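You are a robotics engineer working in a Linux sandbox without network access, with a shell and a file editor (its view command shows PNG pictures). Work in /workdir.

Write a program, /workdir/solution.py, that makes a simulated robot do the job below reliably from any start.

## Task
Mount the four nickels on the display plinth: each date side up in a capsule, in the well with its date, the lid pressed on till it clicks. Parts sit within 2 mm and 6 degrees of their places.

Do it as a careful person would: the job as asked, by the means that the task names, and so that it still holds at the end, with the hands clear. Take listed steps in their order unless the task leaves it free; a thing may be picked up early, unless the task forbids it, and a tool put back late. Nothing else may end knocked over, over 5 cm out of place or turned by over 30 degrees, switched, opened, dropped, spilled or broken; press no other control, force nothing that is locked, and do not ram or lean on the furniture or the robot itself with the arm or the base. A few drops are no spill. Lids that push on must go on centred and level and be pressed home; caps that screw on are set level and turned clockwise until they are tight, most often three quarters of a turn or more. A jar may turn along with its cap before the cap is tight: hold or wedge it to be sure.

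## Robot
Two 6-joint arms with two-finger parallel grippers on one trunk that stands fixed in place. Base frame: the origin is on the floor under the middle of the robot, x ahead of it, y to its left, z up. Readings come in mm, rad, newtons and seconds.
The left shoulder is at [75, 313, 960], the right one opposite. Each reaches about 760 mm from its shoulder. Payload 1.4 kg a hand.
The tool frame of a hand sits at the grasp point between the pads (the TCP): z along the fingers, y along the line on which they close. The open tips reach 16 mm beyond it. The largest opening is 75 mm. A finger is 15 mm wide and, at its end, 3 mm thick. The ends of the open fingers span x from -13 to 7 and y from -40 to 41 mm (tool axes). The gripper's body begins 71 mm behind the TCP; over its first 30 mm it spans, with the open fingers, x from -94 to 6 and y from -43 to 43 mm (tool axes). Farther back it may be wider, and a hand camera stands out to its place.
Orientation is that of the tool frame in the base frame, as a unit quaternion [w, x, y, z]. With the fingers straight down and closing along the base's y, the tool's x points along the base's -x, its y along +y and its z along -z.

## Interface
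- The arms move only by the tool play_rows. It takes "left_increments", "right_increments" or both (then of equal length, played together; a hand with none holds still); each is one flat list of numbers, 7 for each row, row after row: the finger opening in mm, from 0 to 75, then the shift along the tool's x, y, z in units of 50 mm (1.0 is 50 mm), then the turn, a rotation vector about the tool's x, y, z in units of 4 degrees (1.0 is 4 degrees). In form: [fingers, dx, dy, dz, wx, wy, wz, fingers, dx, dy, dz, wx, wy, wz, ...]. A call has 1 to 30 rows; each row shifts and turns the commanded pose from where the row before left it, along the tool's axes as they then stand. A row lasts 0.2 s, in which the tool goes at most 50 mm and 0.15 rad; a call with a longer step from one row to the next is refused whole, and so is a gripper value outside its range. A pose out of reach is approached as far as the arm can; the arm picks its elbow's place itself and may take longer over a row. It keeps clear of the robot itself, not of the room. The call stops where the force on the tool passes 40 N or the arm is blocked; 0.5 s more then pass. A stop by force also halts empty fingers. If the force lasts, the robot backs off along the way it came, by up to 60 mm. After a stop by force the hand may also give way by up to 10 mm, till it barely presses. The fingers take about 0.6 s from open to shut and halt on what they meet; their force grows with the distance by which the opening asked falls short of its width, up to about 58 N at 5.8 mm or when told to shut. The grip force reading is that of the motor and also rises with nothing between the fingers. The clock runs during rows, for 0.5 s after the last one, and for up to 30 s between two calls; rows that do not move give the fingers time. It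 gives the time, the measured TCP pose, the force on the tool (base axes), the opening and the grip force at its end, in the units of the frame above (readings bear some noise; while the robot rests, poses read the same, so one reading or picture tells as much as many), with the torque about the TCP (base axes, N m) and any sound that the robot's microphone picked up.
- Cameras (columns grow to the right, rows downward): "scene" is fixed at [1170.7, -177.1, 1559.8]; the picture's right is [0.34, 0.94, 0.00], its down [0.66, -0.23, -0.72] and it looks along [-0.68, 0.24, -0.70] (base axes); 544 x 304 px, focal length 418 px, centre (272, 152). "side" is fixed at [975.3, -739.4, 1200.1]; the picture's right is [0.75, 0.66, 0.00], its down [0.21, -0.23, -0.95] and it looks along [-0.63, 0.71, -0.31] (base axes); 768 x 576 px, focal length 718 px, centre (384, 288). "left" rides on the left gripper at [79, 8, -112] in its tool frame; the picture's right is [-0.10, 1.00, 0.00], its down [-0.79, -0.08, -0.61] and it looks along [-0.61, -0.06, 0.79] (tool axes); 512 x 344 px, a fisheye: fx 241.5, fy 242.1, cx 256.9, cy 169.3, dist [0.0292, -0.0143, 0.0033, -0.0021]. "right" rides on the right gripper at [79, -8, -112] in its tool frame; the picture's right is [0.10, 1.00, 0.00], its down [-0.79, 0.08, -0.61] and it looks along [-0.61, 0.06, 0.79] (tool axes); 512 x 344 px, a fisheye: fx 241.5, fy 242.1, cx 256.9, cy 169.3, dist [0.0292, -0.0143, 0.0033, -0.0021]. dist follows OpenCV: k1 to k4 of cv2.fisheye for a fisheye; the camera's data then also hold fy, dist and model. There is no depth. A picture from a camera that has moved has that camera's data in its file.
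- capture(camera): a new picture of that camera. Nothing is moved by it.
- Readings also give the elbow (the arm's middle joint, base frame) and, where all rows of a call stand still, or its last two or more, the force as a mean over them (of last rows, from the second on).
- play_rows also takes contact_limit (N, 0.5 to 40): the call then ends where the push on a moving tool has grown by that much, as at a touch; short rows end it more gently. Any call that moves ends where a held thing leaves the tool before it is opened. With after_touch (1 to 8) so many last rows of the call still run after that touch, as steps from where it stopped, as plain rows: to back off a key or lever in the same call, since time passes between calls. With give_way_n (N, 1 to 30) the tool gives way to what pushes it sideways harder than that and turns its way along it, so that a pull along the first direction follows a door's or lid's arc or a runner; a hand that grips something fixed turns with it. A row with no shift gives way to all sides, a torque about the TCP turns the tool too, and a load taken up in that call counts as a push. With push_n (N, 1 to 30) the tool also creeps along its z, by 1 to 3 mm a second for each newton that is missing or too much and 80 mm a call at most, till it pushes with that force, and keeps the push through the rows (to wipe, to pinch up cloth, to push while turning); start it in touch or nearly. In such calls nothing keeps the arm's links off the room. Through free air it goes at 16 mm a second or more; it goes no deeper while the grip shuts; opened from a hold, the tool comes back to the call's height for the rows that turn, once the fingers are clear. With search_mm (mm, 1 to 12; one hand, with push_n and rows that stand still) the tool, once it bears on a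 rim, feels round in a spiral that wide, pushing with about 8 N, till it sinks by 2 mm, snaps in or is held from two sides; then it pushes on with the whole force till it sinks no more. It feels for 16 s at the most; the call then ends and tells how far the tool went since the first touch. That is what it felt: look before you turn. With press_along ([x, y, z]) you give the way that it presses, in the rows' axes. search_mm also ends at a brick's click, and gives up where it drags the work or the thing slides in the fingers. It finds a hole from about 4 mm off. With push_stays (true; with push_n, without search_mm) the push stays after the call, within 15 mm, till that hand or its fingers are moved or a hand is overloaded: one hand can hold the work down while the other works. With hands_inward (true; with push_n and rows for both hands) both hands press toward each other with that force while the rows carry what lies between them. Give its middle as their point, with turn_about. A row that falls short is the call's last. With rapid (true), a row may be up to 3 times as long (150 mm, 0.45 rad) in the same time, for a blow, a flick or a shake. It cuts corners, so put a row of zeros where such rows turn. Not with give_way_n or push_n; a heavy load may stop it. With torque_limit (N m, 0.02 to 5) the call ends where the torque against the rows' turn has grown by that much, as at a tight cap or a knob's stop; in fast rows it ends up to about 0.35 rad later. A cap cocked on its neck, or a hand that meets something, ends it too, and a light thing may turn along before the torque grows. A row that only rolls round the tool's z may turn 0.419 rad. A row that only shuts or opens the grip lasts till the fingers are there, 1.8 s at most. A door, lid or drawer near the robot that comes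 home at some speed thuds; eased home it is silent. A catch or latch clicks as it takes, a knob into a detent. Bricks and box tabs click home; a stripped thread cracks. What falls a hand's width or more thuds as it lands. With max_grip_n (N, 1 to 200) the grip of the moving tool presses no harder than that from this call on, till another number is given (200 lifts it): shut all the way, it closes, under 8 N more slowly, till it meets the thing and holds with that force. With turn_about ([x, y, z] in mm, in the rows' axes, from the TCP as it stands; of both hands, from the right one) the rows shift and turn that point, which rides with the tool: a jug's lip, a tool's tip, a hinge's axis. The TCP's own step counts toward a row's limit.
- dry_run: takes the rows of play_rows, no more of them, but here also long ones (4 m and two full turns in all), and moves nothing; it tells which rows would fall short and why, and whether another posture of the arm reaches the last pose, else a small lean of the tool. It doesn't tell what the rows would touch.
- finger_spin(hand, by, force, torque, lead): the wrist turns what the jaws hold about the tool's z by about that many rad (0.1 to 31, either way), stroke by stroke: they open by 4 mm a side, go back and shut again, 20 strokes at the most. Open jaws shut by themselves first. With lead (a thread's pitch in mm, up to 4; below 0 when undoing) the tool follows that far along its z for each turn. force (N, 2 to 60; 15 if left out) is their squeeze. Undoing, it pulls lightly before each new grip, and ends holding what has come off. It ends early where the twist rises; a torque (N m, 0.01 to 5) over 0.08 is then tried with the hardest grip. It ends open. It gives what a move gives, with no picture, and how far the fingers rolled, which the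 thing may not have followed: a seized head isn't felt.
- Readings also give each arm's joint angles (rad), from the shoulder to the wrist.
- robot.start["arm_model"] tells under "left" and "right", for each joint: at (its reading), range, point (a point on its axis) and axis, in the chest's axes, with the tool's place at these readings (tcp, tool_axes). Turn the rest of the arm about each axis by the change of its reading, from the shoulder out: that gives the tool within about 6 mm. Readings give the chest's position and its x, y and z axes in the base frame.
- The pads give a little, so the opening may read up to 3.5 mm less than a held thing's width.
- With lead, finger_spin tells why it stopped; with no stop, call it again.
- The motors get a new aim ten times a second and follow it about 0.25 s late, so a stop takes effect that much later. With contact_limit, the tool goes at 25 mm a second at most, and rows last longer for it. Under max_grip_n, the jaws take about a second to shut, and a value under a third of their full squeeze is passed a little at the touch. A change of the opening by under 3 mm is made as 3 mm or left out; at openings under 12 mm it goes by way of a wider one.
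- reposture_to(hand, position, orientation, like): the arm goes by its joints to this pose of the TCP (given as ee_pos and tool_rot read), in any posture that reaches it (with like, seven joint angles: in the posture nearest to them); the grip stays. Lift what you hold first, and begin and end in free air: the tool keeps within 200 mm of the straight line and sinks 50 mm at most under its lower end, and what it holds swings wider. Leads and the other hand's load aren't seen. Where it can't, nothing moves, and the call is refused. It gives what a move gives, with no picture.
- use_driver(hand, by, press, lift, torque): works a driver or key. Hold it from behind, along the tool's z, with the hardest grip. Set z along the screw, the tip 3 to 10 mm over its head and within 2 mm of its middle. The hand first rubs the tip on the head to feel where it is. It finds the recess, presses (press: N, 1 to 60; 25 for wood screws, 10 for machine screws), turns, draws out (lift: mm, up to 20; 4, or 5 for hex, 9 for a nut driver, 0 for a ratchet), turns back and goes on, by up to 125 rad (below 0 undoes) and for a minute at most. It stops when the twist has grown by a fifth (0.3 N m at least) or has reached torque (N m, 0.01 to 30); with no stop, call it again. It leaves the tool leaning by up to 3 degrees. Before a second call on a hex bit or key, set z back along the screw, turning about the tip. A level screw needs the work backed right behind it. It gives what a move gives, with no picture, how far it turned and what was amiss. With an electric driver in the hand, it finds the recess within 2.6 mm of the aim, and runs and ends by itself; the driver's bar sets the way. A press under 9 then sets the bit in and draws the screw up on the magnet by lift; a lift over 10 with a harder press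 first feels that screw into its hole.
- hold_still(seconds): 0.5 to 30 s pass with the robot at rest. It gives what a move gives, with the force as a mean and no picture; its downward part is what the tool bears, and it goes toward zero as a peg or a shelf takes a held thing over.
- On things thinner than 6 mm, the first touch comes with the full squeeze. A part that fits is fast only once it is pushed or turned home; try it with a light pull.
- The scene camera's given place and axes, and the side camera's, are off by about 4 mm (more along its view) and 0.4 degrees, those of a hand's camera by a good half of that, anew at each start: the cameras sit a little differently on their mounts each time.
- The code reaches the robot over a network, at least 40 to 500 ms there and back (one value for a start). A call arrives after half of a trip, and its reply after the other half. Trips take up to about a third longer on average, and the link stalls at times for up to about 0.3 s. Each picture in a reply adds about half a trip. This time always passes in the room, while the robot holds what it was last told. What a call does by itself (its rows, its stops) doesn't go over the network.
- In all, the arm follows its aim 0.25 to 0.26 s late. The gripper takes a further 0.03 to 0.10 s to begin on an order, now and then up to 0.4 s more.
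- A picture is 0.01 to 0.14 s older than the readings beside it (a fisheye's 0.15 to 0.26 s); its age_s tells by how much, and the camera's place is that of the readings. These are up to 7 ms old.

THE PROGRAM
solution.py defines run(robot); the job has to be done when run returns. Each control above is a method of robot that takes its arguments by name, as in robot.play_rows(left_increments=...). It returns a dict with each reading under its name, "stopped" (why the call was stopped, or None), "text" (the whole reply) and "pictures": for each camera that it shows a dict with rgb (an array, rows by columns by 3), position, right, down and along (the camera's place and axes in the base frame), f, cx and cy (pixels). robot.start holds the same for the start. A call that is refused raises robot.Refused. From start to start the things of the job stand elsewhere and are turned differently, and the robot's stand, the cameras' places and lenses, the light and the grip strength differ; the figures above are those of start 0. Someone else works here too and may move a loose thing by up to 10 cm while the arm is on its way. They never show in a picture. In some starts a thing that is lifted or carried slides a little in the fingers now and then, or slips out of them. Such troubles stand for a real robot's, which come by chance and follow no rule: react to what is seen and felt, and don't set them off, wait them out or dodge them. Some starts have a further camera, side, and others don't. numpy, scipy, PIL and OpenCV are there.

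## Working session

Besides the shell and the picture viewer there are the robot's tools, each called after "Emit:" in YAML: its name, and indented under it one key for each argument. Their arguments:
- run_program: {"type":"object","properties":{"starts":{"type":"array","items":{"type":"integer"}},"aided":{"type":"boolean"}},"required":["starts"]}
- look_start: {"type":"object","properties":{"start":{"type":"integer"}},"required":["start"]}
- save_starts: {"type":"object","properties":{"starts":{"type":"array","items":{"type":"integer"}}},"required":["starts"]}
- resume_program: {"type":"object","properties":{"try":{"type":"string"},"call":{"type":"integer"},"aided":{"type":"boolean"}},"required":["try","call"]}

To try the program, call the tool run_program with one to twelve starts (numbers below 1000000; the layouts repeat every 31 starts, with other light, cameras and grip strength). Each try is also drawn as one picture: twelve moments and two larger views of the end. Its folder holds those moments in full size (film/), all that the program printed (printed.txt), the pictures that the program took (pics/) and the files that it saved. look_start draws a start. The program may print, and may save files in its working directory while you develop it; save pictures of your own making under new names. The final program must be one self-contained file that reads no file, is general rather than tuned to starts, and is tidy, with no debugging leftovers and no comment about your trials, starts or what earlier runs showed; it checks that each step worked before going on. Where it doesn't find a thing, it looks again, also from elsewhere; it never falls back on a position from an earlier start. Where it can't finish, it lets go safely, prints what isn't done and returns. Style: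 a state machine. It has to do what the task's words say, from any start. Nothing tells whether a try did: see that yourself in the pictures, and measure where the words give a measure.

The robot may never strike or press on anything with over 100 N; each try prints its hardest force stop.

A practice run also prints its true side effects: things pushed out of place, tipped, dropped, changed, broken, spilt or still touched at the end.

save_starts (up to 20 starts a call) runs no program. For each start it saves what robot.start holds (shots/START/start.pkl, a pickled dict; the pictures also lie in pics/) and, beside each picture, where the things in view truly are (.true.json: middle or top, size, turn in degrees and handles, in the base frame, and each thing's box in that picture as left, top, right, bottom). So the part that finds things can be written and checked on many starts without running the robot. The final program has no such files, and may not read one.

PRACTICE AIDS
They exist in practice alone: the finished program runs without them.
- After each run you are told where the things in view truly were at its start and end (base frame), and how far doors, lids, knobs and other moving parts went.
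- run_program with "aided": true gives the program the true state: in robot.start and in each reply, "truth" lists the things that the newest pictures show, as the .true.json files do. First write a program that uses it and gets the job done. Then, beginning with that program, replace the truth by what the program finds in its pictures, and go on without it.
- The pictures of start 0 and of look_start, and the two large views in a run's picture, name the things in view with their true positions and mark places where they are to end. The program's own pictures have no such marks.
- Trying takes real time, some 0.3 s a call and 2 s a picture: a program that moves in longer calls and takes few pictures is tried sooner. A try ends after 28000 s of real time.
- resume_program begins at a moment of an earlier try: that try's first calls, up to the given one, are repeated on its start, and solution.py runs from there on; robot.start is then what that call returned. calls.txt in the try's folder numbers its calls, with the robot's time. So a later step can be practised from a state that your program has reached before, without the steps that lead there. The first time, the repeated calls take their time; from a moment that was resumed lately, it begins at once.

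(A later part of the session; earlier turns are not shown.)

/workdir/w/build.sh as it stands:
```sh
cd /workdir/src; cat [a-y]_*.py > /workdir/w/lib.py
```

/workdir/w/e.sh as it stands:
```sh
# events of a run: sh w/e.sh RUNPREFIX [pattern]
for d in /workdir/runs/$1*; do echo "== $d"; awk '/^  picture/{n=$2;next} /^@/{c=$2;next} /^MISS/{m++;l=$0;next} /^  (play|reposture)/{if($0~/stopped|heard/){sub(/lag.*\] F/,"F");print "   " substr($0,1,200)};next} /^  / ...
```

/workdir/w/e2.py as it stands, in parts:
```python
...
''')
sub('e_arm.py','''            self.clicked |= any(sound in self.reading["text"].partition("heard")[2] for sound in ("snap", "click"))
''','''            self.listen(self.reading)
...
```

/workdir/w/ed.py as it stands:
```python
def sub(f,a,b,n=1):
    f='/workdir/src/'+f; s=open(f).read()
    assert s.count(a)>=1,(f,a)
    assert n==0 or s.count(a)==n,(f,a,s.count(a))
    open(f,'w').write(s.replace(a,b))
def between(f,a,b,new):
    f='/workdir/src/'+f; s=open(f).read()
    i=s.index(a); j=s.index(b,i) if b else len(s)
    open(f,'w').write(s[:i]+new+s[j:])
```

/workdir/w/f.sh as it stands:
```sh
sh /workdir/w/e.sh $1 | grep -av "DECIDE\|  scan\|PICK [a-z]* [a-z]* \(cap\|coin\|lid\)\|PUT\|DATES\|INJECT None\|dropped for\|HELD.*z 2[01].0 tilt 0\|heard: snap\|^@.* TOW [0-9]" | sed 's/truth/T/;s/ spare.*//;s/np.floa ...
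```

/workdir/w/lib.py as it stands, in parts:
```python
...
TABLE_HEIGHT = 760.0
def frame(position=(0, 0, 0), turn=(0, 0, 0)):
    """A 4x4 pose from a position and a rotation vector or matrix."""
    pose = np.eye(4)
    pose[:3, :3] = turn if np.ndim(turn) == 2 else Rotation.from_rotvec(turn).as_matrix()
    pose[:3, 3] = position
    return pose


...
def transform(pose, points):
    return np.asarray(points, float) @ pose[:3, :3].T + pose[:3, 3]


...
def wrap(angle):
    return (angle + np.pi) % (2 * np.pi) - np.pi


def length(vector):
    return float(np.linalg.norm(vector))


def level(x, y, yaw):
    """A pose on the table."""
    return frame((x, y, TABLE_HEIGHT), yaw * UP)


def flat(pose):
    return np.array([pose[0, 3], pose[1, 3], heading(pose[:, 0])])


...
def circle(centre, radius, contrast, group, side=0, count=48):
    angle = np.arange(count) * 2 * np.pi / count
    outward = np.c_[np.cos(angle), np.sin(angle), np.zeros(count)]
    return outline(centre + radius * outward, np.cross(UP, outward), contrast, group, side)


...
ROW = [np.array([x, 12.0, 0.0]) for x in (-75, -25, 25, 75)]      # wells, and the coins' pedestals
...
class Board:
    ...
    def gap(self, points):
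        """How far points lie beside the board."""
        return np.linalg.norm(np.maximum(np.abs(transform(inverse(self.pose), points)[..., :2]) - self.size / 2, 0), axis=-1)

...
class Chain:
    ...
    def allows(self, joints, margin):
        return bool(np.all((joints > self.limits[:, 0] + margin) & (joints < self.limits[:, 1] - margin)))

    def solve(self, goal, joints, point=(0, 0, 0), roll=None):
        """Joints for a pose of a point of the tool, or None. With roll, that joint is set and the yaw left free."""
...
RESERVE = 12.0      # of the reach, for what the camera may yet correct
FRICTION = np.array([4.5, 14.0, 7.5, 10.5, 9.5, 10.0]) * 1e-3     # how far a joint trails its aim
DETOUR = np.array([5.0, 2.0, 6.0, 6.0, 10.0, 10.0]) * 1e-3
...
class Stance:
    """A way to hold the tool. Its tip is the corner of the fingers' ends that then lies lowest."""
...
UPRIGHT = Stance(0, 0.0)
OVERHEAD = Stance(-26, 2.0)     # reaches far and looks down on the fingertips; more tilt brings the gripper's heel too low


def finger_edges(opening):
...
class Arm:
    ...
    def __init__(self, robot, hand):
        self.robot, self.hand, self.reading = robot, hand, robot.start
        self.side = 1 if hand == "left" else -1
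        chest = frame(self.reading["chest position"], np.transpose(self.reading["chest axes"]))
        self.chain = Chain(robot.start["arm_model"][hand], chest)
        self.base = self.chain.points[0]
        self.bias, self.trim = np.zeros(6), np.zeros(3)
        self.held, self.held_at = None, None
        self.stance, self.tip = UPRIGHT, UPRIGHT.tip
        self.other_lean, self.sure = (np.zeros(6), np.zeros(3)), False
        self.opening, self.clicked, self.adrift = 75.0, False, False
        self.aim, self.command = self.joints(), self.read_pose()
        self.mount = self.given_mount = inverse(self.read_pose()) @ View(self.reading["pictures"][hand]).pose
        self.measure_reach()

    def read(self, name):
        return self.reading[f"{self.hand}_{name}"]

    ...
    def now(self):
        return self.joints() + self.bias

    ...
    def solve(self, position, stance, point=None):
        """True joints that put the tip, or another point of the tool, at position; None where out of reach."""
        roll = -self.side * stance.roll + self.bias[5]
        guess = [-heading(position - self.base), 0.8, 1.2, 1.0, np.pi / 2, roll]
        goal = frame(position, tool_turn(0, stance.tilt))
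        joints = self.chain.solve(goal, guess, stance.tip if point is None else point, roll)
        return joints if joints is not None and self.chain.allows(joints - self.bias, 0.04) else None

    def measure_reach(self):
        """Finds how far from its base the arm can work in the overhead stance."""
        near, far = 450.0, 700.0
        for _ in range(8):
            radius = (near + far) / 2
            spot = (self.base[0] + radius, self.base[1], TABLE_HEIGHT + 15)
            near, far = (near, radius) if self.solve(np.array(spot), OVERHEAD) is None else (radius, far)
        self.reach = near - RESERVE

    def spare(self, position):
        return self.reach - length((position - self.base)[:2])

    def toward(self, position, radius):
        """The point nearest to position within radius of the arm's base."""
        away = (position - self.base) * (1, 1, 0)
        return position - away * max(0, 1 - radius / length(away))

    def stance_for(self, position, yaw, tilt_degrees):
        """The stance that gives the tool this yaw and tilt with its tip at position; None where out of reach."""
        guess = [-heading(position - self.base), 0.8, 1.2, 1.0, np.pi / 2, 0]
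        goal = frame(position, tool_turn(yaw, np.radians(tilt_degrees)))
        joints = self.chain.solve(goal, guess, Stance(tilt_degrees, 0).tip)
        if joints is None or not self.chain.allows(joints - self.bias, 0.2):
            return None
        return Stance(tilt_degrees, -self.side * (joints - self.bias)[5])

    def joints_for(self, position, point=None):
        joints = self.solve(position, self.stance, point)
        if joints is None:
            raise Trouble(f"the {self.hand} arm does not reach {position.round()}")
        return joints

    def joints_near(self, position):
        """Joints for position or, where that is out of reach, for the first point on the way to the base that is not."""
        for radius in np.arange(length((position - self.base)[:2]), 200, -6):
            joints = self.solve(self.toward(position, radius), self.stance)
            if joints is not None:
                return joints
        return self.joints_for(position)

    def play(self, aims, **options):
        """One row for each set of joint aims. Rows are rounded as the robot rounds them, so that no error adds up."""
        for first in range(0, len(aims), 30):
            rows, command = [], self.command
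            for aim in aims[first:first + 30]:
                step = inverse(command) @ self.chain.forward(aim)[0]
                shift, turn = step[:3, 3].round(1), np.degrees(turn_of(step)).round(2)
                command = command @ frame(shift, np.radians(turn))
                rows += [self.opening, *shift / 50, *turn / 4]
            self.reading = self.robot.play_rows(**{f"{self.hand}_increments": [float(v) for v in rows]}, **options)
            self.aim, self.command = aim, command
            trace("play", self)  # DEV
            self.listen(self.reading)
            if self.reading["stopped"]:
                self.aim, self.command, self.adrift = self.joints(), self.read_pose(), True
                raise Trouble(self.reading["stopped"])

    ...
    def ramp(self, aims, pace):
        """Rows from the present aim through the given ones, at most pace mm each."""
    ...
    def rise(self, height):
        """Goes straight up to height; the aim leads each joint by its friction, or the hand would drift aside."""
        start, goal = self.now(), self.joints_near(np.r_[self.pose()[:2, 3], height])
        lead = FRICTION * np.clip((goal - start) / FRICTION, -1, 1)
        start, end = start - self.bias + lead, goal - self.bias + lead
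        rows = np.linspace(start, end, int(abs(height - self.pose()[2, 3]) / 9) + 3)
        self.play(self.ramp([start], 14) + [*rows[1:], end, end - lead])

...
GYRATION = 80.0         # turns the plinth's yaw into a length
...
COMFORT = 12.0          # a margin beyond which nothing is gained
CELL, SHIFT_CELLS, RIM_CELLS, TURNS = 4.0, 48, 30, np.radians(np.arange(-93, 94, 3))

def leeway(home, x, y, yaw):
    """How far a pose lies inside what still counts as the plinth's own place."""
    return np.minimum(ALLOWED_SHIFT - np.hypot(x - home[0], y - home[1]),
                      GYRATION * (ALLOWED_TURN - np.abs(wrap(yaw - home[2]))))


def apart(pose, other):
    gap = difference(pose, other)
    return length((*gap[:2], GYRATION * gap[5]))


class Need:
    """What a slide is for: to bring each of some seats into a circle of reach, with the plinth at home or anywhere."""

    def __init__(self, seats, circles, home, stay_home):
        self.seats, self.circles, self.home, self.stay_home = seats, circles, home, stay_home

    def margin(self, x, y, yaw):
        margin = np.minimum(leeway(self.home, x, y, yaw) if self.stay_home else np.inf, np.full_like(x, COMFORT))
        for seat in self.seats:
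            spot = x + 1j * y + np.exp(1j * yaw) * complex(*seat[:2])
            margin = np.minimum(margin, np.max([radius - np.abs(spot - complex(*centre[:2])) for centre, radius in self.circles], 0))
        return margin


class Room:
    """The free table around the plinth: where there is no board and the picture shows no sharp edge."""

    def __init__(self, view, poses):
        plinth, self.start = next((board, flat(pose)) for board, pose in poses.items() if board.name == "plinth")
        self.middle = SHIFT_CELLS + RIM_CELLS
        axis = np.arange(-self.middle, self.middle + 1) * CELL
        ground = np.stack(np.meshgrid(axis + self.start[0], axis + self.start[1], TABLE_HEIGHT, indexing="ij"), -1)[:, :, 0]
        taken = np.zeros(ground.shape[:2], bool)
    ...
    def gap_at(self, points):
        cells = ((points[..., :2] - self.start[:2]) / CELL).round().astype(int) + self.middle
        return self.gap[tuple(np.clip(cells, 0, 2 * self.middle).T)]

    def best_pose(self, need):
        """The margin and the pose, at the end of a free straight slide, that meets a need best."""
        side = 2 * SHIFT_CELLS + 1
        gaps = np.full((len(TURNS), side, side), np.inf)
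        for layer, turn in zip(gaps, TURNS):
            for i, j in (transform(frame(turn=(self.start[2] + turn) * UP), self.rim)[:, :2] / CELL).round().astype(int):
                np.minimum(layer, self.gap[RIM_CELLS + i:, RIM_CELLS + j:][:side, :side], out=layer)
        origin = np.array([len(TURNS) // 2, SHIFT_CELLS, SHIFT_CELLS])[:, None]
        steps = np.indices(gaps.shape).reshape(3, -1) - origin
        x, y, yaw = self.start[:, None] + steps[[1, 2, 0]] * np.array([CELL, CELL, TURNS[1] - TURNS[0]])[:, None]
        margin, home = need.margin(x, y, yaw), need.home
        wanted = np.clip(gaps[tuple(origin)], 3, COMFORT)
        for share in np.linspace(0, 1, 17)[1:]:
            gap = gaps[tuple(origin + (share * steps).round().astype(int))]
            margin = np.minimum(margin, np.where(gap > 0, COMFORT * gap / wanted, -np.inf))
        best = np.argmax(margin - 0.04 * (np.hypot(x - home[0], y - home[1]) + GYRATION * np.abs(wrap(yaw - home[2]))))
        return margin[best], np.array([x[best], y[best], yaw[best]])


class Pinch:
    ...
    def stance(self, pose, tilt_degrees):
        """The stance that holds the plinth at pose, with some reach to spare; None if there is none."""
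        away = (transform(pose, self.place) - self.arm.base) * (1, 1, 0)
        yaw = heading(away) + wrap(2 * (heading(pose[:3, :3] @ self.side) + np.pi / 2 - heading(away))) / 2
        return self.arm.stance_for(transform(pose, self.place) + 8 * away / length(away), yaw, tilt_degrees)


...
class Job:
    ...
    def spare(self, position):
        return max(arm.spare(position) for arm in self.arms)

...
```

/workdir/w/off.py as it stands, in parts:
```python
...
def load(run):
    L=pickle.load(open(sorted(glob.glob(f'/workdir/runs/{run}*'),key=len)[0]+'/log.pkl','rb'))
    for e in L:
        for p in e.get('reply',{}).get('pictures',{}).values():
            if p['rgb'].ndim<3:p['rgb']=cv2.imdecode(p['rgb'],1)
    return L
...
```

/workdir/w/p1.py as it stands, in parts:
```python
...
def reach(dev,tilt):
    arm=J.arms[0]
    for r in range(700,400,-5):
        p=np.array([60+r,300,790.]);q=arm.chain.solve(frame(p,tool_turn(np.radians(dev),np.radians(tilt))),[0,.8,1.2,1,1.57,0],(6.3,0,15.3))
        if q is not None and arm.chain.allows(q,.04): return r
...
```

```bash
cd /workdir; sh w/f.sh 031_start222 170 | head -60; ls runs/031_start222 | head -5; ls runs/031_start222/film
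```

```text
== /workdir/runs/031_start222
@23/8 SLIDE 12.0 [-28. -24. 39.] offset [5.4 -1.4 0.0]
@23/10 TROUBLE slide the right arm does not reach [575. 113. 797.]
@41/13 SLIDE 12.0 [-28. -24. 39.] offset [1.0 -10.0 0.0]
@41/16 TROUBLE slide the right arm does not reach [570. 115. 801.] (1 [-2.1 -0.4 -6.4])
@62/19 SLIDE 12.0 [-28. -24. 39.] offset [0.1 -11.2 0.0]
@62/21 TROUBLE slide the right arm does not reach [572. 118. 801.]
@81/24 SLIDE 12.0 [-28. -24. 39.] offset [-1.6 -14.1 0.0]
@81/28 PINCH right [-75. -21.9 15.9 ] 36.1 46.0 0.2 33.7 (5 [-0.1 -0.6 0.9])
@81/35 SLID 12.0 -12.7
@154/51 CHECK capsule True [-0.2 -0.1 -0. ] T cap z 18.0 tilt 0 [-0.6 -0.2] (7 [-0.3 -0.3 0.1])
@179/60  floor 1.0 0.1 (12 [-0.4 0.0 -0.0])
@179/60 CHECK coin True [0.3 0.1 0. ] T modern nickel z 21.0 tilt 7 [-0.6 -0.2]
@204/68 CHECK lid True [-0.7 -0.1 0. ] T lid z 22.0 tilt 0 [0.3 0.2] (11 [0.0 -0.5 0.6])
@205/69 PRESS 13 True [-16. 95. 43. 59. -99. 2.] (2 [-0.5 0.9 -2.3])
@214/70 CHECK lid True [0.2 0.0 0. ] T lid z 21.0 tilt 0 [0.3 0.2]
@239/78 CHECK capsule True [0.0 -0.2 -0. ] T cap z 18.0 tilt 0 [0.2 0.3] (12 [0.0 -0.2 -0.8])
     play l 535.1 tip [586.2 162.8 822.5] F [0.8, -0.2, -0.6] op 0.0 10.4 stopped in row 18 (left hand): the held thing left the tool; the commanded pose is now the measu
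@248/81 TROUBLE put stopped in row 18 (left hand): the held thing left the tool; the commanded pose is now the measured one
@253/86 FOUND [595.5 86.6 8.1 ] T modern nickel [624.0, 201.0, 779.0] tilt 0
@263/86 PICK coin left table [595.5 86.6 8.1 ]
@263/88 TROUBLE pick the hand does not settle (9 [1.5 -2.1 7.4 ])
@280/89 PICK coin left table [595.5 86.6 8.1 ]
@280/91 TROUBLE pick the hand does not settle (12 [-0.0 0.5 10.4])
@297/91 PICK coin left table [606.1 99.3 4.8]
@297/92 TROUBLE pick the hand does not settle (4 [0.6 -0.7 7.3])
@309/93 PICK coin left table [613.2 113.3 0.9]
@309/94 TROUBLE pick the hand does not settle (4 [-1.0 1.1 8.1 ])
@318/94 PICK coin left table [613.2 113.3 0.9]
@318/95 TROUBLE pick the hand does not settle (4 [0.1 0.5 7.4])
@330/96 PICK coin left table [613.2 113.3 0.9]
@330/97 TROUBLE pick the hand does not settle (4 [-1.3 1.8 8.2])
@339/97 PICK coin left table [613.2 113.3 0.9]
@339/98 TROUBLE pick the hand does not settle (4 [0.1 -0.0 7.1])
@374/106 CHECK capsule True [0.1 0.3 -0. ] T cap z 18.0 tilt 0 [0.1 0.3] (13 [0.1 0.3 -0.4])
@397/113  floor 1.0 0.2 (7 [0.4 0.1 -0.1])
@397/113 CHECK coin True [0.5 0.3 0. ] T dark war nickel z 19.0 tilt 0 [1. 0.8]
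@415/120 CHECK lid True [-0.2 -0.0 0. ] T lid z 22.0 tilt 0 [1.4 -0.1] (5 [-0.1 -0.3 0.0])
@416/121 PRESS 13 True [-19. 94. 43. 59. -97. 2.] (3 [-0.7 -1.0 -0.1])
@426/122 CHECK lid True [-0.0 -0.0 0. ] T lid z 21.0 tilt 0 [1. 0.8]
@427/123 SLIDE 12.0 [32. 24. -39.] offset [0.0 -4.6 0.0]
@427/129 PINCH right [-75. -21.9 15.9 ] 36.1 42.0 -0.4 33.7 (12 [0.0 0.2 0.5])
     play r 1012.9 tip [605.7   66.7  786.9] F [-1.5, -0.5, 0.1] op 1.8 0.0 stopped in row 3 (right hand): the held thing left the tool; the commanded pose is now the mea
@427/130 TOW stopped in row 3 (right hand): the held thing left the tool; the commanded pose is now the measured one
@427/131 SLID -11.1 -11.1
@460/132 SLIDE 12.0 [32. 24. -39.] offset [0.0 -4.6 0.0]
@460/137 PINCH right [-75. -21.9 15.9 ] 36.1 42.0 -0.4 33.7 (8 [1.0 -0.5 1.8])
     play r 1064.9 tip [596.4  59.9 785.7 ] F [0.3, 0.1, 0.0] op 0.0 19.8 stopped in row 7 (right hand): the held thing left the tool; the commanded pose is now the measu
@460/137 TOW stopped in row 7 (right hand): the held thing left the tool; the commanded pose is now the measured one
@460/138 SLID -10.2 -10.2
@484/139 SLIDE 12.0 [36. 24. -36.] offset [0.0 -4.6 0.0]
@484/146 PINCH right [-75. -21.9 15.9 ] 36.1 42.0 -0.4 33.7 (10 [0.0 0.0 -0.9])
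     play r 1117.1 tip [598.0  58.8 785.6] F [1.0, 0.1, -0.7] op 0.0 41.6 stopped in row 7 (right hand): the held thing left the tool; the commanded pose is now the measu
@484/146 TOW stopped in row 7 (right hand): the held thing left the tool; the commanded pose is now the measured one
@484/147 SLID -9.0 -9.0
@510/148 SLIDE 12.0 [36. 24. -36.] offset [0.0 -4.6 0.0]
@510/153 PINCH right [-75. -21.9 15.9 ] 36.1 42.0 -0.4 33.7 (6 [-1.2 -0.2 -0.6])
     play r 1162.8 tip [591.4  70.0 789.0] F [5.1, 2.0, -0.5] op 0.0 41.5 stopped in row 3 (right hand): the held thing left the tool; the commanded pose is now the measu
@510/154 TOW stopped in row 3 (right hand): the held thing left the tool; the commanded pose is now the measured one
@510/155 SLID -4.8 -4.8
calls.txt
film
film.png
job117.pkl
job120.pkl
00_0s.png
01_101s.png
02_199s.png
03_344s.png
04_589s.png
05_836s.png
06_1030s.png
07_1180s.png
08_1270s.png
09_1338s.png
10_1357s.png
11_1405s.png
```

View /workdir/runs/031_start222/film/04_589s.png

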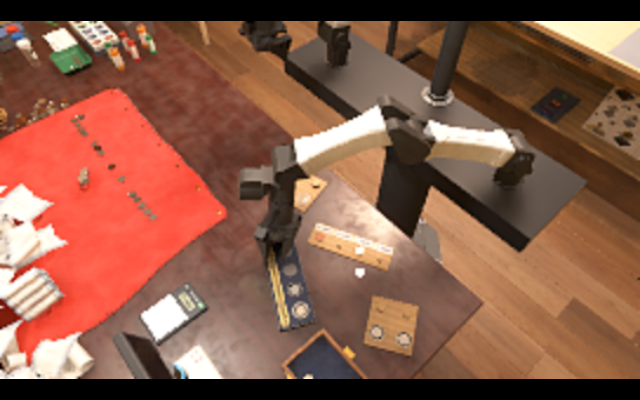

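```bash
cd /workdir; cat > w/t20.py <<'E'
import re,glob,numpy as np
Z=[]
for f in glob.glob('/workdir/runs/03[01]*/out.txt')+glob.glob('/workdir/runs/028*/out.txt'):
    z=None
    for l in open(f,errors='ignore'):
        m=re.match(r'  play . \S+ tip \[([^\]]*)\]',l)
        if m: z=float(m.group(1).split()[2])
        m=re.match(r'  surprise \[([^\]]*)\]',l)
        if m and z and 800<z<840: Z.append((z-818,float(m.group(1).split()[2])))
Z=np.array(Z);print(len(Z));
for a in (Z[:,0],Z[:,1],Z[:,0]+Z[:,1]):print(np.percentile(a,[0,1,5,25,50,75,95,99,100]).round(1))
E
python w/t20.py; grep -a "left the tool" runs/0*/out.txt | cut -c1-150 | head -30
```

```text
455
[-14.9  -9.9  -7.9  -4.2   2.5   4.4   8.2  10.4  11.3]
[-31.3  -4.3  -2.6  -0.8   0.1   1.    2.6   4.6  34. ]
[-26.6 -11.3  -8.8  -3.4   2.1   4.7   8.7  11.   32.4]
runs/016_start22/out.txt:  play l 260.0 tip [329.63  96.51 794.59] lag [ -1.  -74.8 -23.8  88.2   1.3  -2. ] F [0.3, 1.6, 0.0] op 0.0 36.4 stopped in 
runs/023_start2/out.txt:  play l 102.5 tip [521.79 -24.33 778.03] lag [ 15.7  26.   36.9 137.1 -35.9  18.4] F [-0.6, 0.2, 1.2] op 0.0 11.9 stopped in 
runs/023_start2/out.txt:lib.Trouble: stopped in row 3 (left hand): the held thing left the tool; the commanded pose is now the measured one
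runs/026_start8/out.txt:  play r 101.5 tip [581.21  -8.23 778.08] lag [-0.4 22.5 19.7 89.   2.5 -1.6] F [-0.6, 0.5, 0.0] op 0.0 38.8 stopped in row 3 
runs/026_start8/out.txt:TOW stopped in row 3 (right hand): the held thing left the tool; the commanded pose is now the measured one
runs/031_start217/out.txt:  play r 744.9 tip [583.15  12.26 805.1 ] lag [ 3.1 12.6 -7.7 -1.1  6.8  4.1] F [-1.3, -0.3, 0.3] op 0.0 18.6 stopped in row
runs/031_start217/out.txt:TOW stopped in row 3 (right hand): the held thing left the tool; the commanded pose is now the measured one
runs/031_start217/out.txt:  play r 793.1 tip [587.25  -0.45 792.08] lag [ -2.7   3.6 -10.5  -5.5   6.9   4.1] F [0.0, -0.2, 0.2] op 0.0 17.1 stopped i
runs/031_start217/out.txt:TOW stopped in row 3 (right hand): the held thing left the tool; the commanded pose is now the measured one
runs/031_start217/out.txt:  play r 836.9 tip [600.65  -4.47 795.61] lag [-1.2 -0.6 -7.3 -5.   9.7  2.4] F [0.9, 0.9, -0.2] op 0.0 19.2 stopped in row 
runs/031_start217/out.txt:TOW stopped in row 3 (right hand): the held thing left the tool; the commanded pose is now the measured one
runs/031_start217/out.txt:  play r 886.7 tip [605.06   2.75 798.35] lag [  2.9   8.9 -10.2  -8.5   7.6   3.9] F [0.3, -0.7, 0.2] op 0.0 0.1 stopped in
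runs/031_start217/out.txt:TOW stopped in row 3 (right hand): the held thing left the tool; the commanded pose is now the measured one
runs/031_start222/out.txt:  play l 535.1 tip [586.25 162.89 822.59] lag [  -5.    64.2 -103.7   51.     5.6    9. ] F [0.8, -0.2, -0.6] op 0.0 10.4 st
runs/031_start222/out.txt:TROUBLE put stopped in row 18 (left hand): the held thing left the tool; the commanded pose is now the measured one
runs/031_start222/out.txt:  play r 1012.9 tip [605.7   66.7  786.94] lag [ 10.8  -8.8   6.1 -11.    4.8  11.4] F [-1.5, -0.5, 0.1] op 1.8 0.0 stopped 
runs/031_start222/out.txt:TOW stopped in row 3 (right hand): the held thing left the tool; the commanded pose is now the measured one
runs/031_start222/out.txt:  play r 1064.9 tip [596.42  59.96 785.7 ] lag [ 5.1  0.8 -4.2 -7.1  3.   2.6] F [0.3, 0.1, 0.0] op 0.0 19.8 stopped in row 
runs/031_start222/out.txt:TOW stopped in row 7 (right hand): the held thing left the tool; the commanded pose is now the measured one
runs/031_start222/out.txt:  play r 1117.1 tip [598.09  58.81 785.69] lag [  5.3  -0.9   2.6 -12.2   3.2   5.5] F [1.0, 0.1, -0.7] op 0.0 41.6 stopped 
runs/031_start222/out.txt:TOW stopped in row 7 (right hand): the held thing left the tool; the commanded pose is now the measured one
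runs/031_start222/out.txt:  play r 1162.8 tip [591.43  70.09 789.04] lag [  6.7   8.1 -15.7 -17.3  13.8   5.2] F [5.1, 2.0, -0.5] op 0.0 41.5 stopped 
runs/031_start222/out.txt:TOW stopped in row 3 (right hand): the held thing left the tool; the commanded pose is now the measured one
runs/031_start222/out.txt:  play r 1207.8 tip [590.36  66.51 784.36] lag [ 4.4 -1.7 -2.   0.1  6.6  2.1] F [0.2, 0.9, 0.6] op 0.0 26.0 stopped in row 
runs/031_start222/out.txt:TOW stopped in row 7 (right hand): the held thing left the tool; the commanded pose is now the measured one
runs/031_start222/out.txt:  play r 1254.8 tip [586.3   64.16 783.68] lag [  5.4  -2.1   6.2 -27.8  15.9  11.6] F [3.5, 2.2, -1.5] op 2.7 0.0 stopped i
runs/031_start222/out.txt:TOW stopped in row 7 (right hand): the held thing left the tool; the commanded pose is now the measured one
runs/031_start222/out.txt:  play r 1294.9 tip [590.24  62.7  786.51] lag [  5.1  -2.6   6.  -16.3   5.8   3.1] F [0.2, -1.2, 0.3] op 0.0 39.3 stopped 
runs/031_start222/out.txt:TOW stopped in row 7 (right hand): the held thing left the tool; the commanded pose is now the measured one
runs/031_start222/out.txt:  play r 1339.4 tip [601.41  58.86 791.54] lag [  5.9   2.7 -13.2 -13.3  20.9  20.9] F [1.3, 1.0, -0.2] op 0.0 25.6 stopped 
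```

```bash
cd /workdir/w; cp -r ../src src_031; cat > e1.py <<'E'
from ed import *
# ---- arm
sub('e_arm.py','''FRICTION = np''','''EASY_ELBOW = 0.6    # any straighter, the arm begins to sway
FRICTION = np''')
sub('e_arm.py','''brings the gripper's heel too low
''','''brings the gripper's heel too low
PUSHING = Stance(38, 0.0)       # reaches farther; more tilt brings the camera too low
''')
between('e_arm.py','    def measure_reach(self):','    def spare(self','''    def reach_in(self, stance):
        """How far from its base the arm can work in a stance."""
        near, far = 450.0, 700.0
        for _ in range(8):
            radius = (near + far) / 2
            spot = (self.base[0] + radius, self.base[1], TABLE_HEIGHT + 15)
            near, far = (near, radius) if self.solve(np.array(spot), stance) is None else (radius, far)
        return near - RESERVE

''')
sub('e_arm.py','        self.measure_reach()\n','        self.reach = self.reach_in(OVERHEAD)\n')
sub('e_arm.py','''        if joints is None or not self.chain.allows(joints - self.bias, 0.2):
            return None
        return Stance(''','''        if not self.manages(joints):
            return None
        return Stance(''')
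sub('e_arm.py','''    def stance_for(self''','''    def manages(self, joints):
        """Whether true joints leave the arm some room to give way."""
        return joints is not None and self.chain.allows(joints - self.bias, 0.2) and joints[2] > 0.45

    def stance_for(self''')
between('e_arm.py','    def joints_near(self','    def play(self','''    def joints_near(self, position, elbow=EASY_ELBOW):
        """Joints for position or, where the elbow would be too straight, for the first point toward the base where it is not."""
        for radius in np.arange(min(length((position - self.base)[:2]), 690), 200, -4):
            joints = self.solve(self.toward(position, radius), self.stance)
            if joints is not None and (joints - self.bias)[2] >= elbow:
                return joints
        return self.joints_for(position)

''')
sub('e_arm.py','''        start, goal = self.now(), self.joints_near(np.r_[self.pose()[:2, 3], height])
''','''        climb = abs(height - self.pose()[2, 3])
        elbow = min(EASY_ELBOW, self.joints()[2] + 0.004 * (climb - 30))
        start, goal = self.now(), self.joints_near(np.r_[self.pose()[:2, 3], height], elbow)
''')
sub('e_arm.py','''        rows = np.linspace(start, end, int(abs(height - self.pose()[2, 3]) / 9) + 3)
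        self.play(self.ramp([start], 14) + [*rows[1:], end, end - lead])''','''        self.play(self.ramp(np.linspace(start, end, int(climb / 9) + 3), 14) + [end, end - lead])''')
# ---- plan
sub('g_plan.py','''CELL, SHIFT''','''FRICTION_RADIUS = 100.0     # the larger, the less a push off its middle turns the plinth
STROKE = 10.0           # of the plinth, between two looks
CELL, SHIFT''')
between('g_plan.py','class Need:','class Room:','''class Need:
    """What a slide is for: to bring each of some seats into a circle of easy reach."""

    def __init__(self, seats, circles):
        self.seats, self.circles = seats, circles

    def margin(self, x, y, yaw):
        margin = COMFORT
        for seat in self.seats:
            spot = x + 1j * y + np.exp(1j * yaw) * complex(*seat[:2])
            margin = np.minimum(margin, np.max([radius - np.abs(spot - complex(*centre)) for centre, radius in self.circles], 0))
        return margin


''')
sub('g_plan.py','''    def best_pose(self, need):
        """The margin and the pose, at the end of a free straight slide, that meets a need best."""''','''    def best_pose(self, need, home):
        """The margin and the pose, at the end of a free straight slide, that meets a need best and nearest to home."""''')
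sub('g_plan.py','margin, home = need.margin(x, y, yaw), need.home','margin = need.margin(x, y, yaw)')
sub('g_plan.py','''        best = np.argmax(margin - 0.04 * (np.hypot(x - home[0], y - home[1]) + GYRATION * np.abs(wrap(yaw - home[2]))))
        return margin[best], np.array([x[best], y[best], yaw[best]])
''','''        best = np.argmax(margin - 0.04 * astray(home, x, y, yaw))
        return margin[best], np.array([x[best], y[best], yaw[best]])

    def best_push(self, pushes, circle, home):
        """How far from home the best of some pushes leaves the plinth, that push, and its length."""
        best = (np.inf, None, 0)
        for push in pushes:
            start = level(*self.start)
            away = transform(start, push.start)[:2] - circle[0]
            if self.gap_at(transform(start, push.start)) < 10 or length(away) > circle[1] or (
                    start[:3, :3] @ push.inward)[:2] @ away < -0.5 * length(away):
                continue
            for distance in np.arange(1, 20) * STROKE:
                pose = start @ push.motion(distance)
                if length(transform(pose, push.place)[:2] - circle[0]) > circle[1] or (
                        self.gap_at(transform(pose, self.rim)).min() < min(2, self.gap_at(transform(start, self.rim)).min())):
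                    break
                best = min(best, (astray(home, *flat(pose)), push, distance), key=lambda option: option[0])
        return best
''')
sub('g_plan.py','''def apart(''','''def astray(home, x, y, yaw):
    """A measure of how far a pose is from home that weighs most what exceeds the allowance."""
    return np.hypot(np.hypot(x - home[0], y - home[1]), GYRATION * wrap(yaw - home[2])) - np.minimum(leeway(home, x, y, yaw), COMFORT)


def apart(''')
s=open('/workdir/src/g_plan.py').read()
s+='''

class Push:
    """A push with the shut fingertips, square to the plinth's side."""

    def __init__(self, place, inward):
        self.place, self.inward = np.array(place, float), np.array(inward, float)
        self.start = self.place - 24 * self.inward
        turn = np.cross(self.place, self.inward) / FRICTION_RADIUS ** 2
        self.twist = np.r_[self.inward, turn] / length(self.inward + np.cross(turn, self.place))

    def motion(self, distance):
        """How the plinth moves, in its own frame, while the fingertips go a distance."""
        shift, turn = distance * self.twist[:3], distance * self.twist[3:]
        return frame(transform(frame(turn=turn / 2), shift) * np.sinc(turn[2] / (2 * np.pi)), turn)


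PUSHES = [Push((x, 40 * side, 0), (0, -side, 0)) for side in (-1, 1) for x in np.linspace(-88, 88, 12)] + [
    Push((105 * side, y, 0), (-side, 0, 0)) for side in (-1, 1) for y in (-22, 0, 22)]
'''
open('/workdir/src/g_plan.py','w').write(s)
E
python e1.py; sh build.sh; cat > p7.py <<'E'
from off import *
import lib
S=pickle.load(open('setups.pkl','rb'))
def one(s):
    arms,Bs,v,poses,off=S[s];P=Bs[0]
    circles=[((a.base+off)[:2],a.reach-8) for a in arms];home=flat(poses[P]);o=f'{s:2} '
    need=Need(ROW,circles)
    if need.margin(*home)>-3: return o+'stay'
    room=Room(v,poses);m,g=room.best_pose(need,home);o+=f'm{m:.0f} {(g-home)[:2].round()} {np.degrees(g-home)[2]:.0f} lee {leeway(home,*g):.0f}'
    s0=room.start;gap_at=room.gap_at
    room.gap_at=lambda p:room.gap[tuple(np.clip(((p[...,:2]-s0[:2])/CELL).round().astype(int)+room.middle,0,2*room.middle).T)]
    R=[a.reach_in(PUSHING)-6 for a in arms]
    for k in range(5):
        if leeway(home,*g)>8:break
        room.start=g
        b=min((room.best_push(PUSHES,((a.base+off)[:2],r),home)+(a,) for a,r in zip(arms,R)),key=lambda o:o[0])
        if b[0]>astray(home,*g)-3: o+=' | stuck';break
        g=flat(level(*g)@b[1].motion(b[2]));o+=f' | {b[3].hand[0]} {b[1].place[:2]} {b[2]:.0f} lee {leeway(home,*g):.0f}'
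    return o
from multiprocessing import Pool
print(S[0][0][0].reach_in(PUSHING));print('\n'.join(Pool(2).map(one,range(31))))
E
python p7.py
```

```text
639.171875
 0 m12 [-64.  12.] 39 lee -15 | l [72. 40.] 98 lee 15
 1 stay
 2 m12 [-124.   -8.] -72 lee -74 | stuck
 3 m12 [-44. -16.] -30 lee -0 | r [-88.  40.] 84 lee 31
 4 m12 [-40.  -8.] -24 lee 8
 5 m12 [-36. -16.] 39 lee -13 | l [88. 40.] 70 lee 11
 6 m12 [-32.  -4.] -21 lee 13
 7 m12 [-36.  20.] -24 lee 8
 8 m6 [-48. -48.] 84 lee -75 | l [88. 40.] 112 lee -32 | r [-105.   22.] 42 lee -25 | stuck
 9 m12 [-32.  -4.] 21 lee 13
10 m12 [-16.   4.] 0 lee 34
11 m5 [-88. -28.] -6 lee -42 | r [ 72. -40.] 98 lee 14
12 m12 [-96. -28.] -51 lee -50 | r [-72.  40.] 98 lee 6 | l [105.  22.] 42 lee 14
13 m12 [-48.  28.] 57 lee -38 | l [88. 40.] 112 lee 6 | r [-88. -40.] 28 lee 17
14 m7 [-84.   4.] 45 lee -34 | l [105. -22.] 56 lee -12 | l [-56. -40.] 84 lee 16
15 m12 [-92.  -8.] -60 lee -42 | l [ 72. -40.] 126 lee 5 | l [ 56. -40.] 14 lee 10
16 stay
17 stay
18 m11 [-100.  -24.] 12 lee -53 | l [40. 40.] 98 lee 30
19 m12 [-16.   0.] -18 lee 17
20 m12 [-44. -68.] -57 lee -38 | r [-40.  40.] 112 lee -7 | l [ 88. -40.] 56 lee 15
21 m12 [-92. -16.] 24 lee -43 | l [105.   0.] 14 lee -31 | l [-24. -40.] 42 lee -20 | l [105. -22.] 84 lee 30
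22 stay
23 m12 [-56.   8.] 33 lee -7 | l [-88. -40.] 98 lee 20
24 stay
25 stay
26 m12 [-16.  -8.] -21 lee 13
27 m12 [-8.  8.] -6 lee 34
28 m12 [-100. -160.] -3 lee -139 | r [105. -22.] 196 lee 6 | r [ 88. -40.] 84 lee 38
29 stay
30 m9 [-88.  -8.] -87 lee -80 | r [-88.  40.] 98 lee -41 | l [ 88. -40.] 56 lee -20 | r [-40.  40.] 42 lee -8 | l [ 88. -40.] 56 lee -3 | stuck
```

```bash
cd /workdir/w; sed -i '/^STROKE = 14.0/d' ../src/h_job.py; sh build.sh; cat > p8.py <<'E'
from off import *
S=pickle.load(open('setups.pkl','rb'));T=[]
for s in map(int,sys.argv[1:]):
    arms,Bs,v,poses,off=S[s];P=Bs[0]
    circles=[((a.base+off)[:2],a.reach-4) for a in arms];home=flat(poses[P]);need=Need(ROW,circles)
    room=Room(v,poses);m,g=room.best_pose(need,home)
    im=cv2.cvtColor(np.clip(room.gap*12,0,200).astype(np.uint8),cv2.COLOR_GRAY2BGR);im=cv2.resize(im,None,fx=3,fy=3,interpolation=0)
    px=lambda p:(((np.array(p)[...,:2]-home[:2])/CELL+room.middle+.5)*3)[...,::-1].round().astype(np.int32)
    for q,c in((home,(0,255,0)),(g,(0,0,255))):cv2.polylines(im,[px(transform(level(*q),room.rim))],True,c,1)
    for c,r in circles:
        for rr,col in((r,(255,0,0)),(633,(255,200,0))):cv2.circle(im,tuple(px(c).tolist()),int(rr/CELL*3),col,1)
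    cv2.putText(im,str(s),(5,20),0,.7,(0,255,255));T.append(im)
cv2.imwrite('m.png',np.hstack(T))
E
python p8.py 2 8 30
```

```text
(no output)
```

View /workdir/w/m.png

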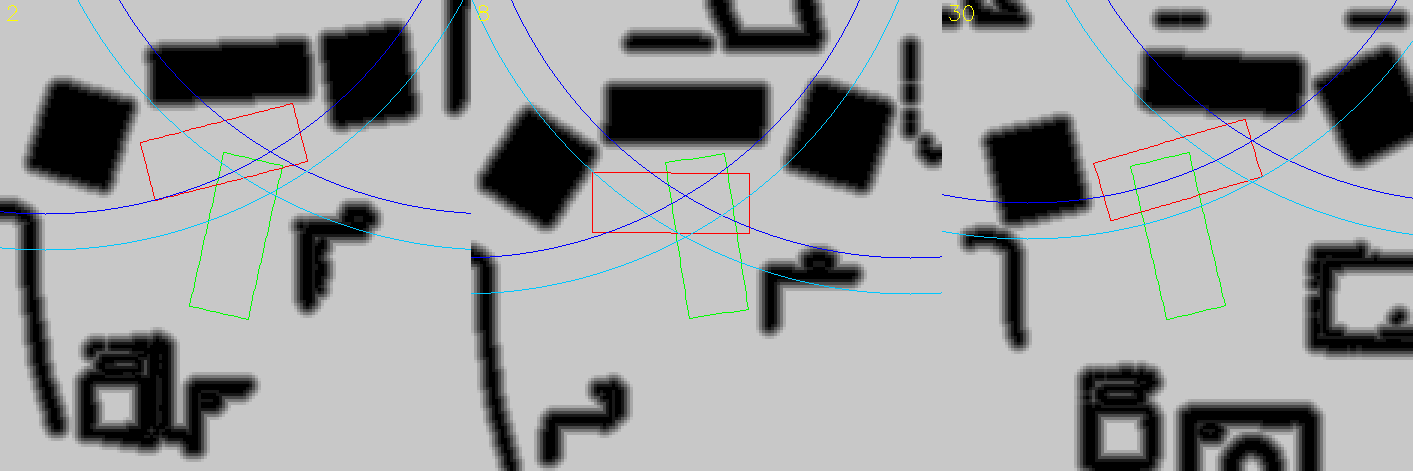

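```bash
cd /workdir/w; sed -i 's/a.reach-8/a.reach-4/' p7.py; python p7.py | grep -v stay; cat > t21.py <<'E'
from off import *
S=pickle.load(open('setups.pkl','rb'));s=2
arms,Bs,v,poses,off=S[s];P=Bs[0]
circles=[((a.base+off)[:2],a.reach-8) for a in arms];home=flat(poses[P]);need=Need(ROW,circles)
room=Room(v,poses);m,g=room.best_pose(need,home);st=level(*g)
print(room.gap_at(transform(st,room.rim)).min())
for p in PUSHES[:24]:print(p.place,round(room.gap_at(transform(st,p.start))),[round(room.gap_at(transform(st@p.motion(d),room.rim)).min()) for d in range(10,100,10)],[round(astray(home,*flat(st@p.motion(d)))) for d in range(0,100,20)])
E
python t21.py
```

```text
639.171875
 0 m12 [-60.  12.] 39 lee -13 | l [72. 40.] 90 lee 19
 2 m12 [-112.  -16.] -63 lee -63 | r [ 72. -40.] 120 lee -1 | l [-105.  -22.] 70 lee 10
 3 m12 [-44. -16.] -27 lee 3 | r [-88.  40.] 80 lee 29
 4 m12 [-40.  -8.] -21 lee 9
 5 m12 [-32.   0.] 39 lee -13 | l [88. 40.] 70 lee 15
 6 m12 [-28.  -4.] -21 lee 13
 7 m12 [-36.  16.] -21 lee 11
 8 m6 [-44. -48.] 81 lee -71 | l [88. 40.] 110 lee -28 | r [-105.    0.] 40 lee -28 | stuck
 9 m12 [-36.   4.] 12 lee 14
11 m6 [-76.  24.] -12 lee -30 | stuck
12 m12 [-92. -28.] -48 lee -46 | r [-56.  40.] 90 lee 5 | l [105.  22.] 40 lee 12
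13 m12 [-36.  32.] 45 lee -21 | l [88. 40.] 90 lee 14
14 m7 [-84.   4.] 45 lee -34 | l [105. -22.] 60 lee -12 | l [-40. -40.] 80 lee 11
15 m12 [-88.  -8.] -60 lee -42 | l [ 72. -40.] 120 lee 3 | l [ 56. -40.] 20 lee 10
18 m11 [-96. -24.] 12 lee -49 | l [40. 40.] 100 lee 31
19 m12 [-12.  -4.] -15 lee 21
20 m12 [-44. -68.] -54 lee -34 | r [-88.  40.] 90 lee 2 | r [-56.  40.] 40 lee 15
21 m12 [-88. -16.] 24 lee -39 | l [105. -22.] 20 lee -23 | l [-24. -40.] 40 lee -14 | l [105. -22.] 70 lee 30
23 m12 [-52.   8.] 33 lee -4 | l [-88. -40.] 90 lee 24
26 m12 [-16.  -4.] -18 lee 17
28 m12 [ -96. -156.] -3 lee -133 | r [105. -22.] 180 lee 8
30 m10 [-88.   0.] -87 lee -80 | r [-56.  40.] 100 lee -46 | r [105.  22.] 70 lee -34 | stuck
18.0
[-88. -40.   0.] 0 [26, 30, 30, 30, 26, 18, 9, 9, 11] [234, 223, 229, 236, 244]
[-72. -40.   0.] 0 [26, 30, 34, 34, 22, 14, 7, 6, 7] [234, 221, 225, 231, 238]
[-56. -40.   0.] 0 [26, 34, 36, 34, 22, 10, 2, 4, 6] [234, 218, 220, 223, 229]
[-40. -40.   0.] 0 [30, 36, 37, 30, 18, 7, 2, 0, 2] [234, 215, 213, 213, 216]
[-24. -40.   0.] 0 [30, 37, 40, 34, 22, 10, 0, 0, 0] [234, 210, 204, 200, 198]
[ -8. -40.   0.] 0 [26, 35, 41, 35, 26, 14, 6, 0, 0] [234, 206, 194, 185, 178]
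[  8. -40.   0.] 0 [26, 34, 39, 42, 31, 22, 14, 4, 0] [234, 201, 186, 171, 159]
[ 24. -40.   0.] 2 [22, 30, 38, 43, 39, 32, 23, 18, 9] [234, 199, 179, 161, 144]
[ 40. -40.   0.] 2 [22, 26, 30, 38, 42, 41, 36, 30, 22] [234, 201, 175, 154, 135]
[ 56. -40.   0.] 0 [18, 22, 26, 30, 34, 38, 42, 39, 34] [234, 203, 174, 152, 131]
[ 72. -40.   0.] 2 [18, 22, 22, 22, 26, 30, 30, 34, 34] [234, 207, 179, 153, 132]
[ 88. -40.   0.] 2 [18, 18, 18, 18, 22, 22, 22, 22, 26] [234, 210, 185, 162, 139]
[-88.  40.   0.] 54 [6, 0, 0, 0, 0, 0, 0, 0, 0] [234, 249, 265, 282, 299]
[-72.  40.   0.] 57 [6, 0, 0, 0, 0, 0, 0, 0, 0] [234, 253, 273, 293, 314]
[-56.  40.   0.] 61 [6, 0, 0, 0, 0, 0, 0, 0, 0] [234, 257, 281, 306, 331]
[-40.  40.   0.] 72 [6, 0, 0, 0, 0, 0, 0, 0, 0] [234, 262, 290, 319, 349]
[-24.  40.   0.] 84 [6, 0, 0, 0, 0, 0, 0, 0, 0] [234, 266, 299, 332, 366]
[-8. 40.  0.] 95 [6, 0, 0, 0, 0, 0, 0, 0, 0] [234, 269, 305, 341, 378]
[ 8. 40.  0.] 105 [6, 0, 0, 0, 0, 0, 0, 0, 0] [234, 271, 308, 345, 383]
[24. 40.  0.] 120 [10, 2, 0, 0, 0, 0, 0, 0, 0] [234, 270, 306, 343, 380]
[40. 40.  0.] 128 [10, 2, 0, 0, 0, 0, 0, 0, 0] [234, 268, 302, 336, 370]
[56. 40.  0.] 116 [14, 2, 0, 0, 0, 0, 0, 0, 0] [234, 265, 296, 327, 357]
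[72. 40.  0.] 101 [14, 6, 0, 0, 0, 0, 0, 0, 0] [234, 262, 289, 317, 344]
[88. 40.  0.] 85 [14, 6, 0, 0, 0, 0, 0, 0, 0] [234, 259, 283, 307, 331]
```

```bash
cd /workdir/w; cat > e2.py <<'E'
from ed import *
sub('g_plan.py','24 * self.inward','14 * self.inward')
sub('g_plan.py','push.start)) < 10','push.start)) < 4')
sub('g_plan.py','-0.5 * length(away)','-0.2 * length(away)')
E
python e2.py; sh build.sh; sed -i 's/a.reach_in(PUSHING)-6/a.reach_in(PUSHING)+int(sys.argv[1])/' p7.py; python p7.py -4 | grep -v stay | grep "|";  python p7.py 20 | grep  stuck; python p8.py 11 14 21
```

```text
 0 m12 [-60.  12.] 39 lee -13 | l [88. 40.] 90 lee 19
 2 m12 [-112.  -16.] -63 lee -63 | r [ 72. -40.] 130 lee 0 | l [-105.  -22.] 60 lee 12
 3 m12 [-44. -16.] -27 lee 3 | r [-88.  40.] 80 lee 29
 5 m12 [-32.   0.] 39 lee -13 | l [88. 40.] 70 lee 15
 8 m6 [-44. -48.] 81 lee -71 | l [88. 40.] 110 lee -28 | r [-105.   22.] 40 lee -22 | stuck
11 m6 [-76.  24.] -12 lee -30 | l [ -8. -40.] 80 lee 20
12 m12 [-92. -28.] -48 lee -46 | r [-56.  40.] 90 lee 5 | l [105.  22.] 40 lee 12
13 m12 [-36.  32.] 45 lee -21 | l [88. 40.] 90 lee 14
14 m7 [-84.   4.] 45 lee -34 | l [105. -22.] 60 lee -12 | l [-56. -40.] 90 lee 19
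15 m12 [-88.  -8.] -60 lee -42 | l [ 72. -40.] 130 lee 7 | l [-105.  -22.] 30 lee 11
18 m11 [-96. -24.] 12 lee -49 | r [24. 40.] 90 lee 35
20 m12 [-44. -68.] -54 lee -34 | r [-56.  40.] 110 lee 3 | l [ 88. -40.] 40 lee 19
21 m12 [-88. -16.] 24 lee -39 | l [105. -22.] 20 lee -23 | l [-24. -40.] 40 lee -14 | l [105. -22.] 70 lee 30
23 m12 [-52.   8.] 33 lee -4 | l [-88. -40.] 90 lee 24
28 m12 [ -96. -156.] -3 lee -133 | r [105. -22.] 180 lee 8
30 m10 [-88.   0.] -87 lee -80 | r [-88.  40.] 100 lee -41 | r [105.  22.] 80 lee -28 | stuck
 2 m12 [-112.  -16.] -63 lee -63 | r [ 56. -40.] 150 lee 3 | stuck
 8 m6 [-44. -48.] 81 lee -71 | l [88. 40.] 120 lee -25 | l [-105.   22.] 50 lee -16 | stuck
30 m10 [-88.   0.] -87 lee -80 | r [-88.  40.] 120 lee -33 | r [105.  22.] 80 lee -20 | stuck
```

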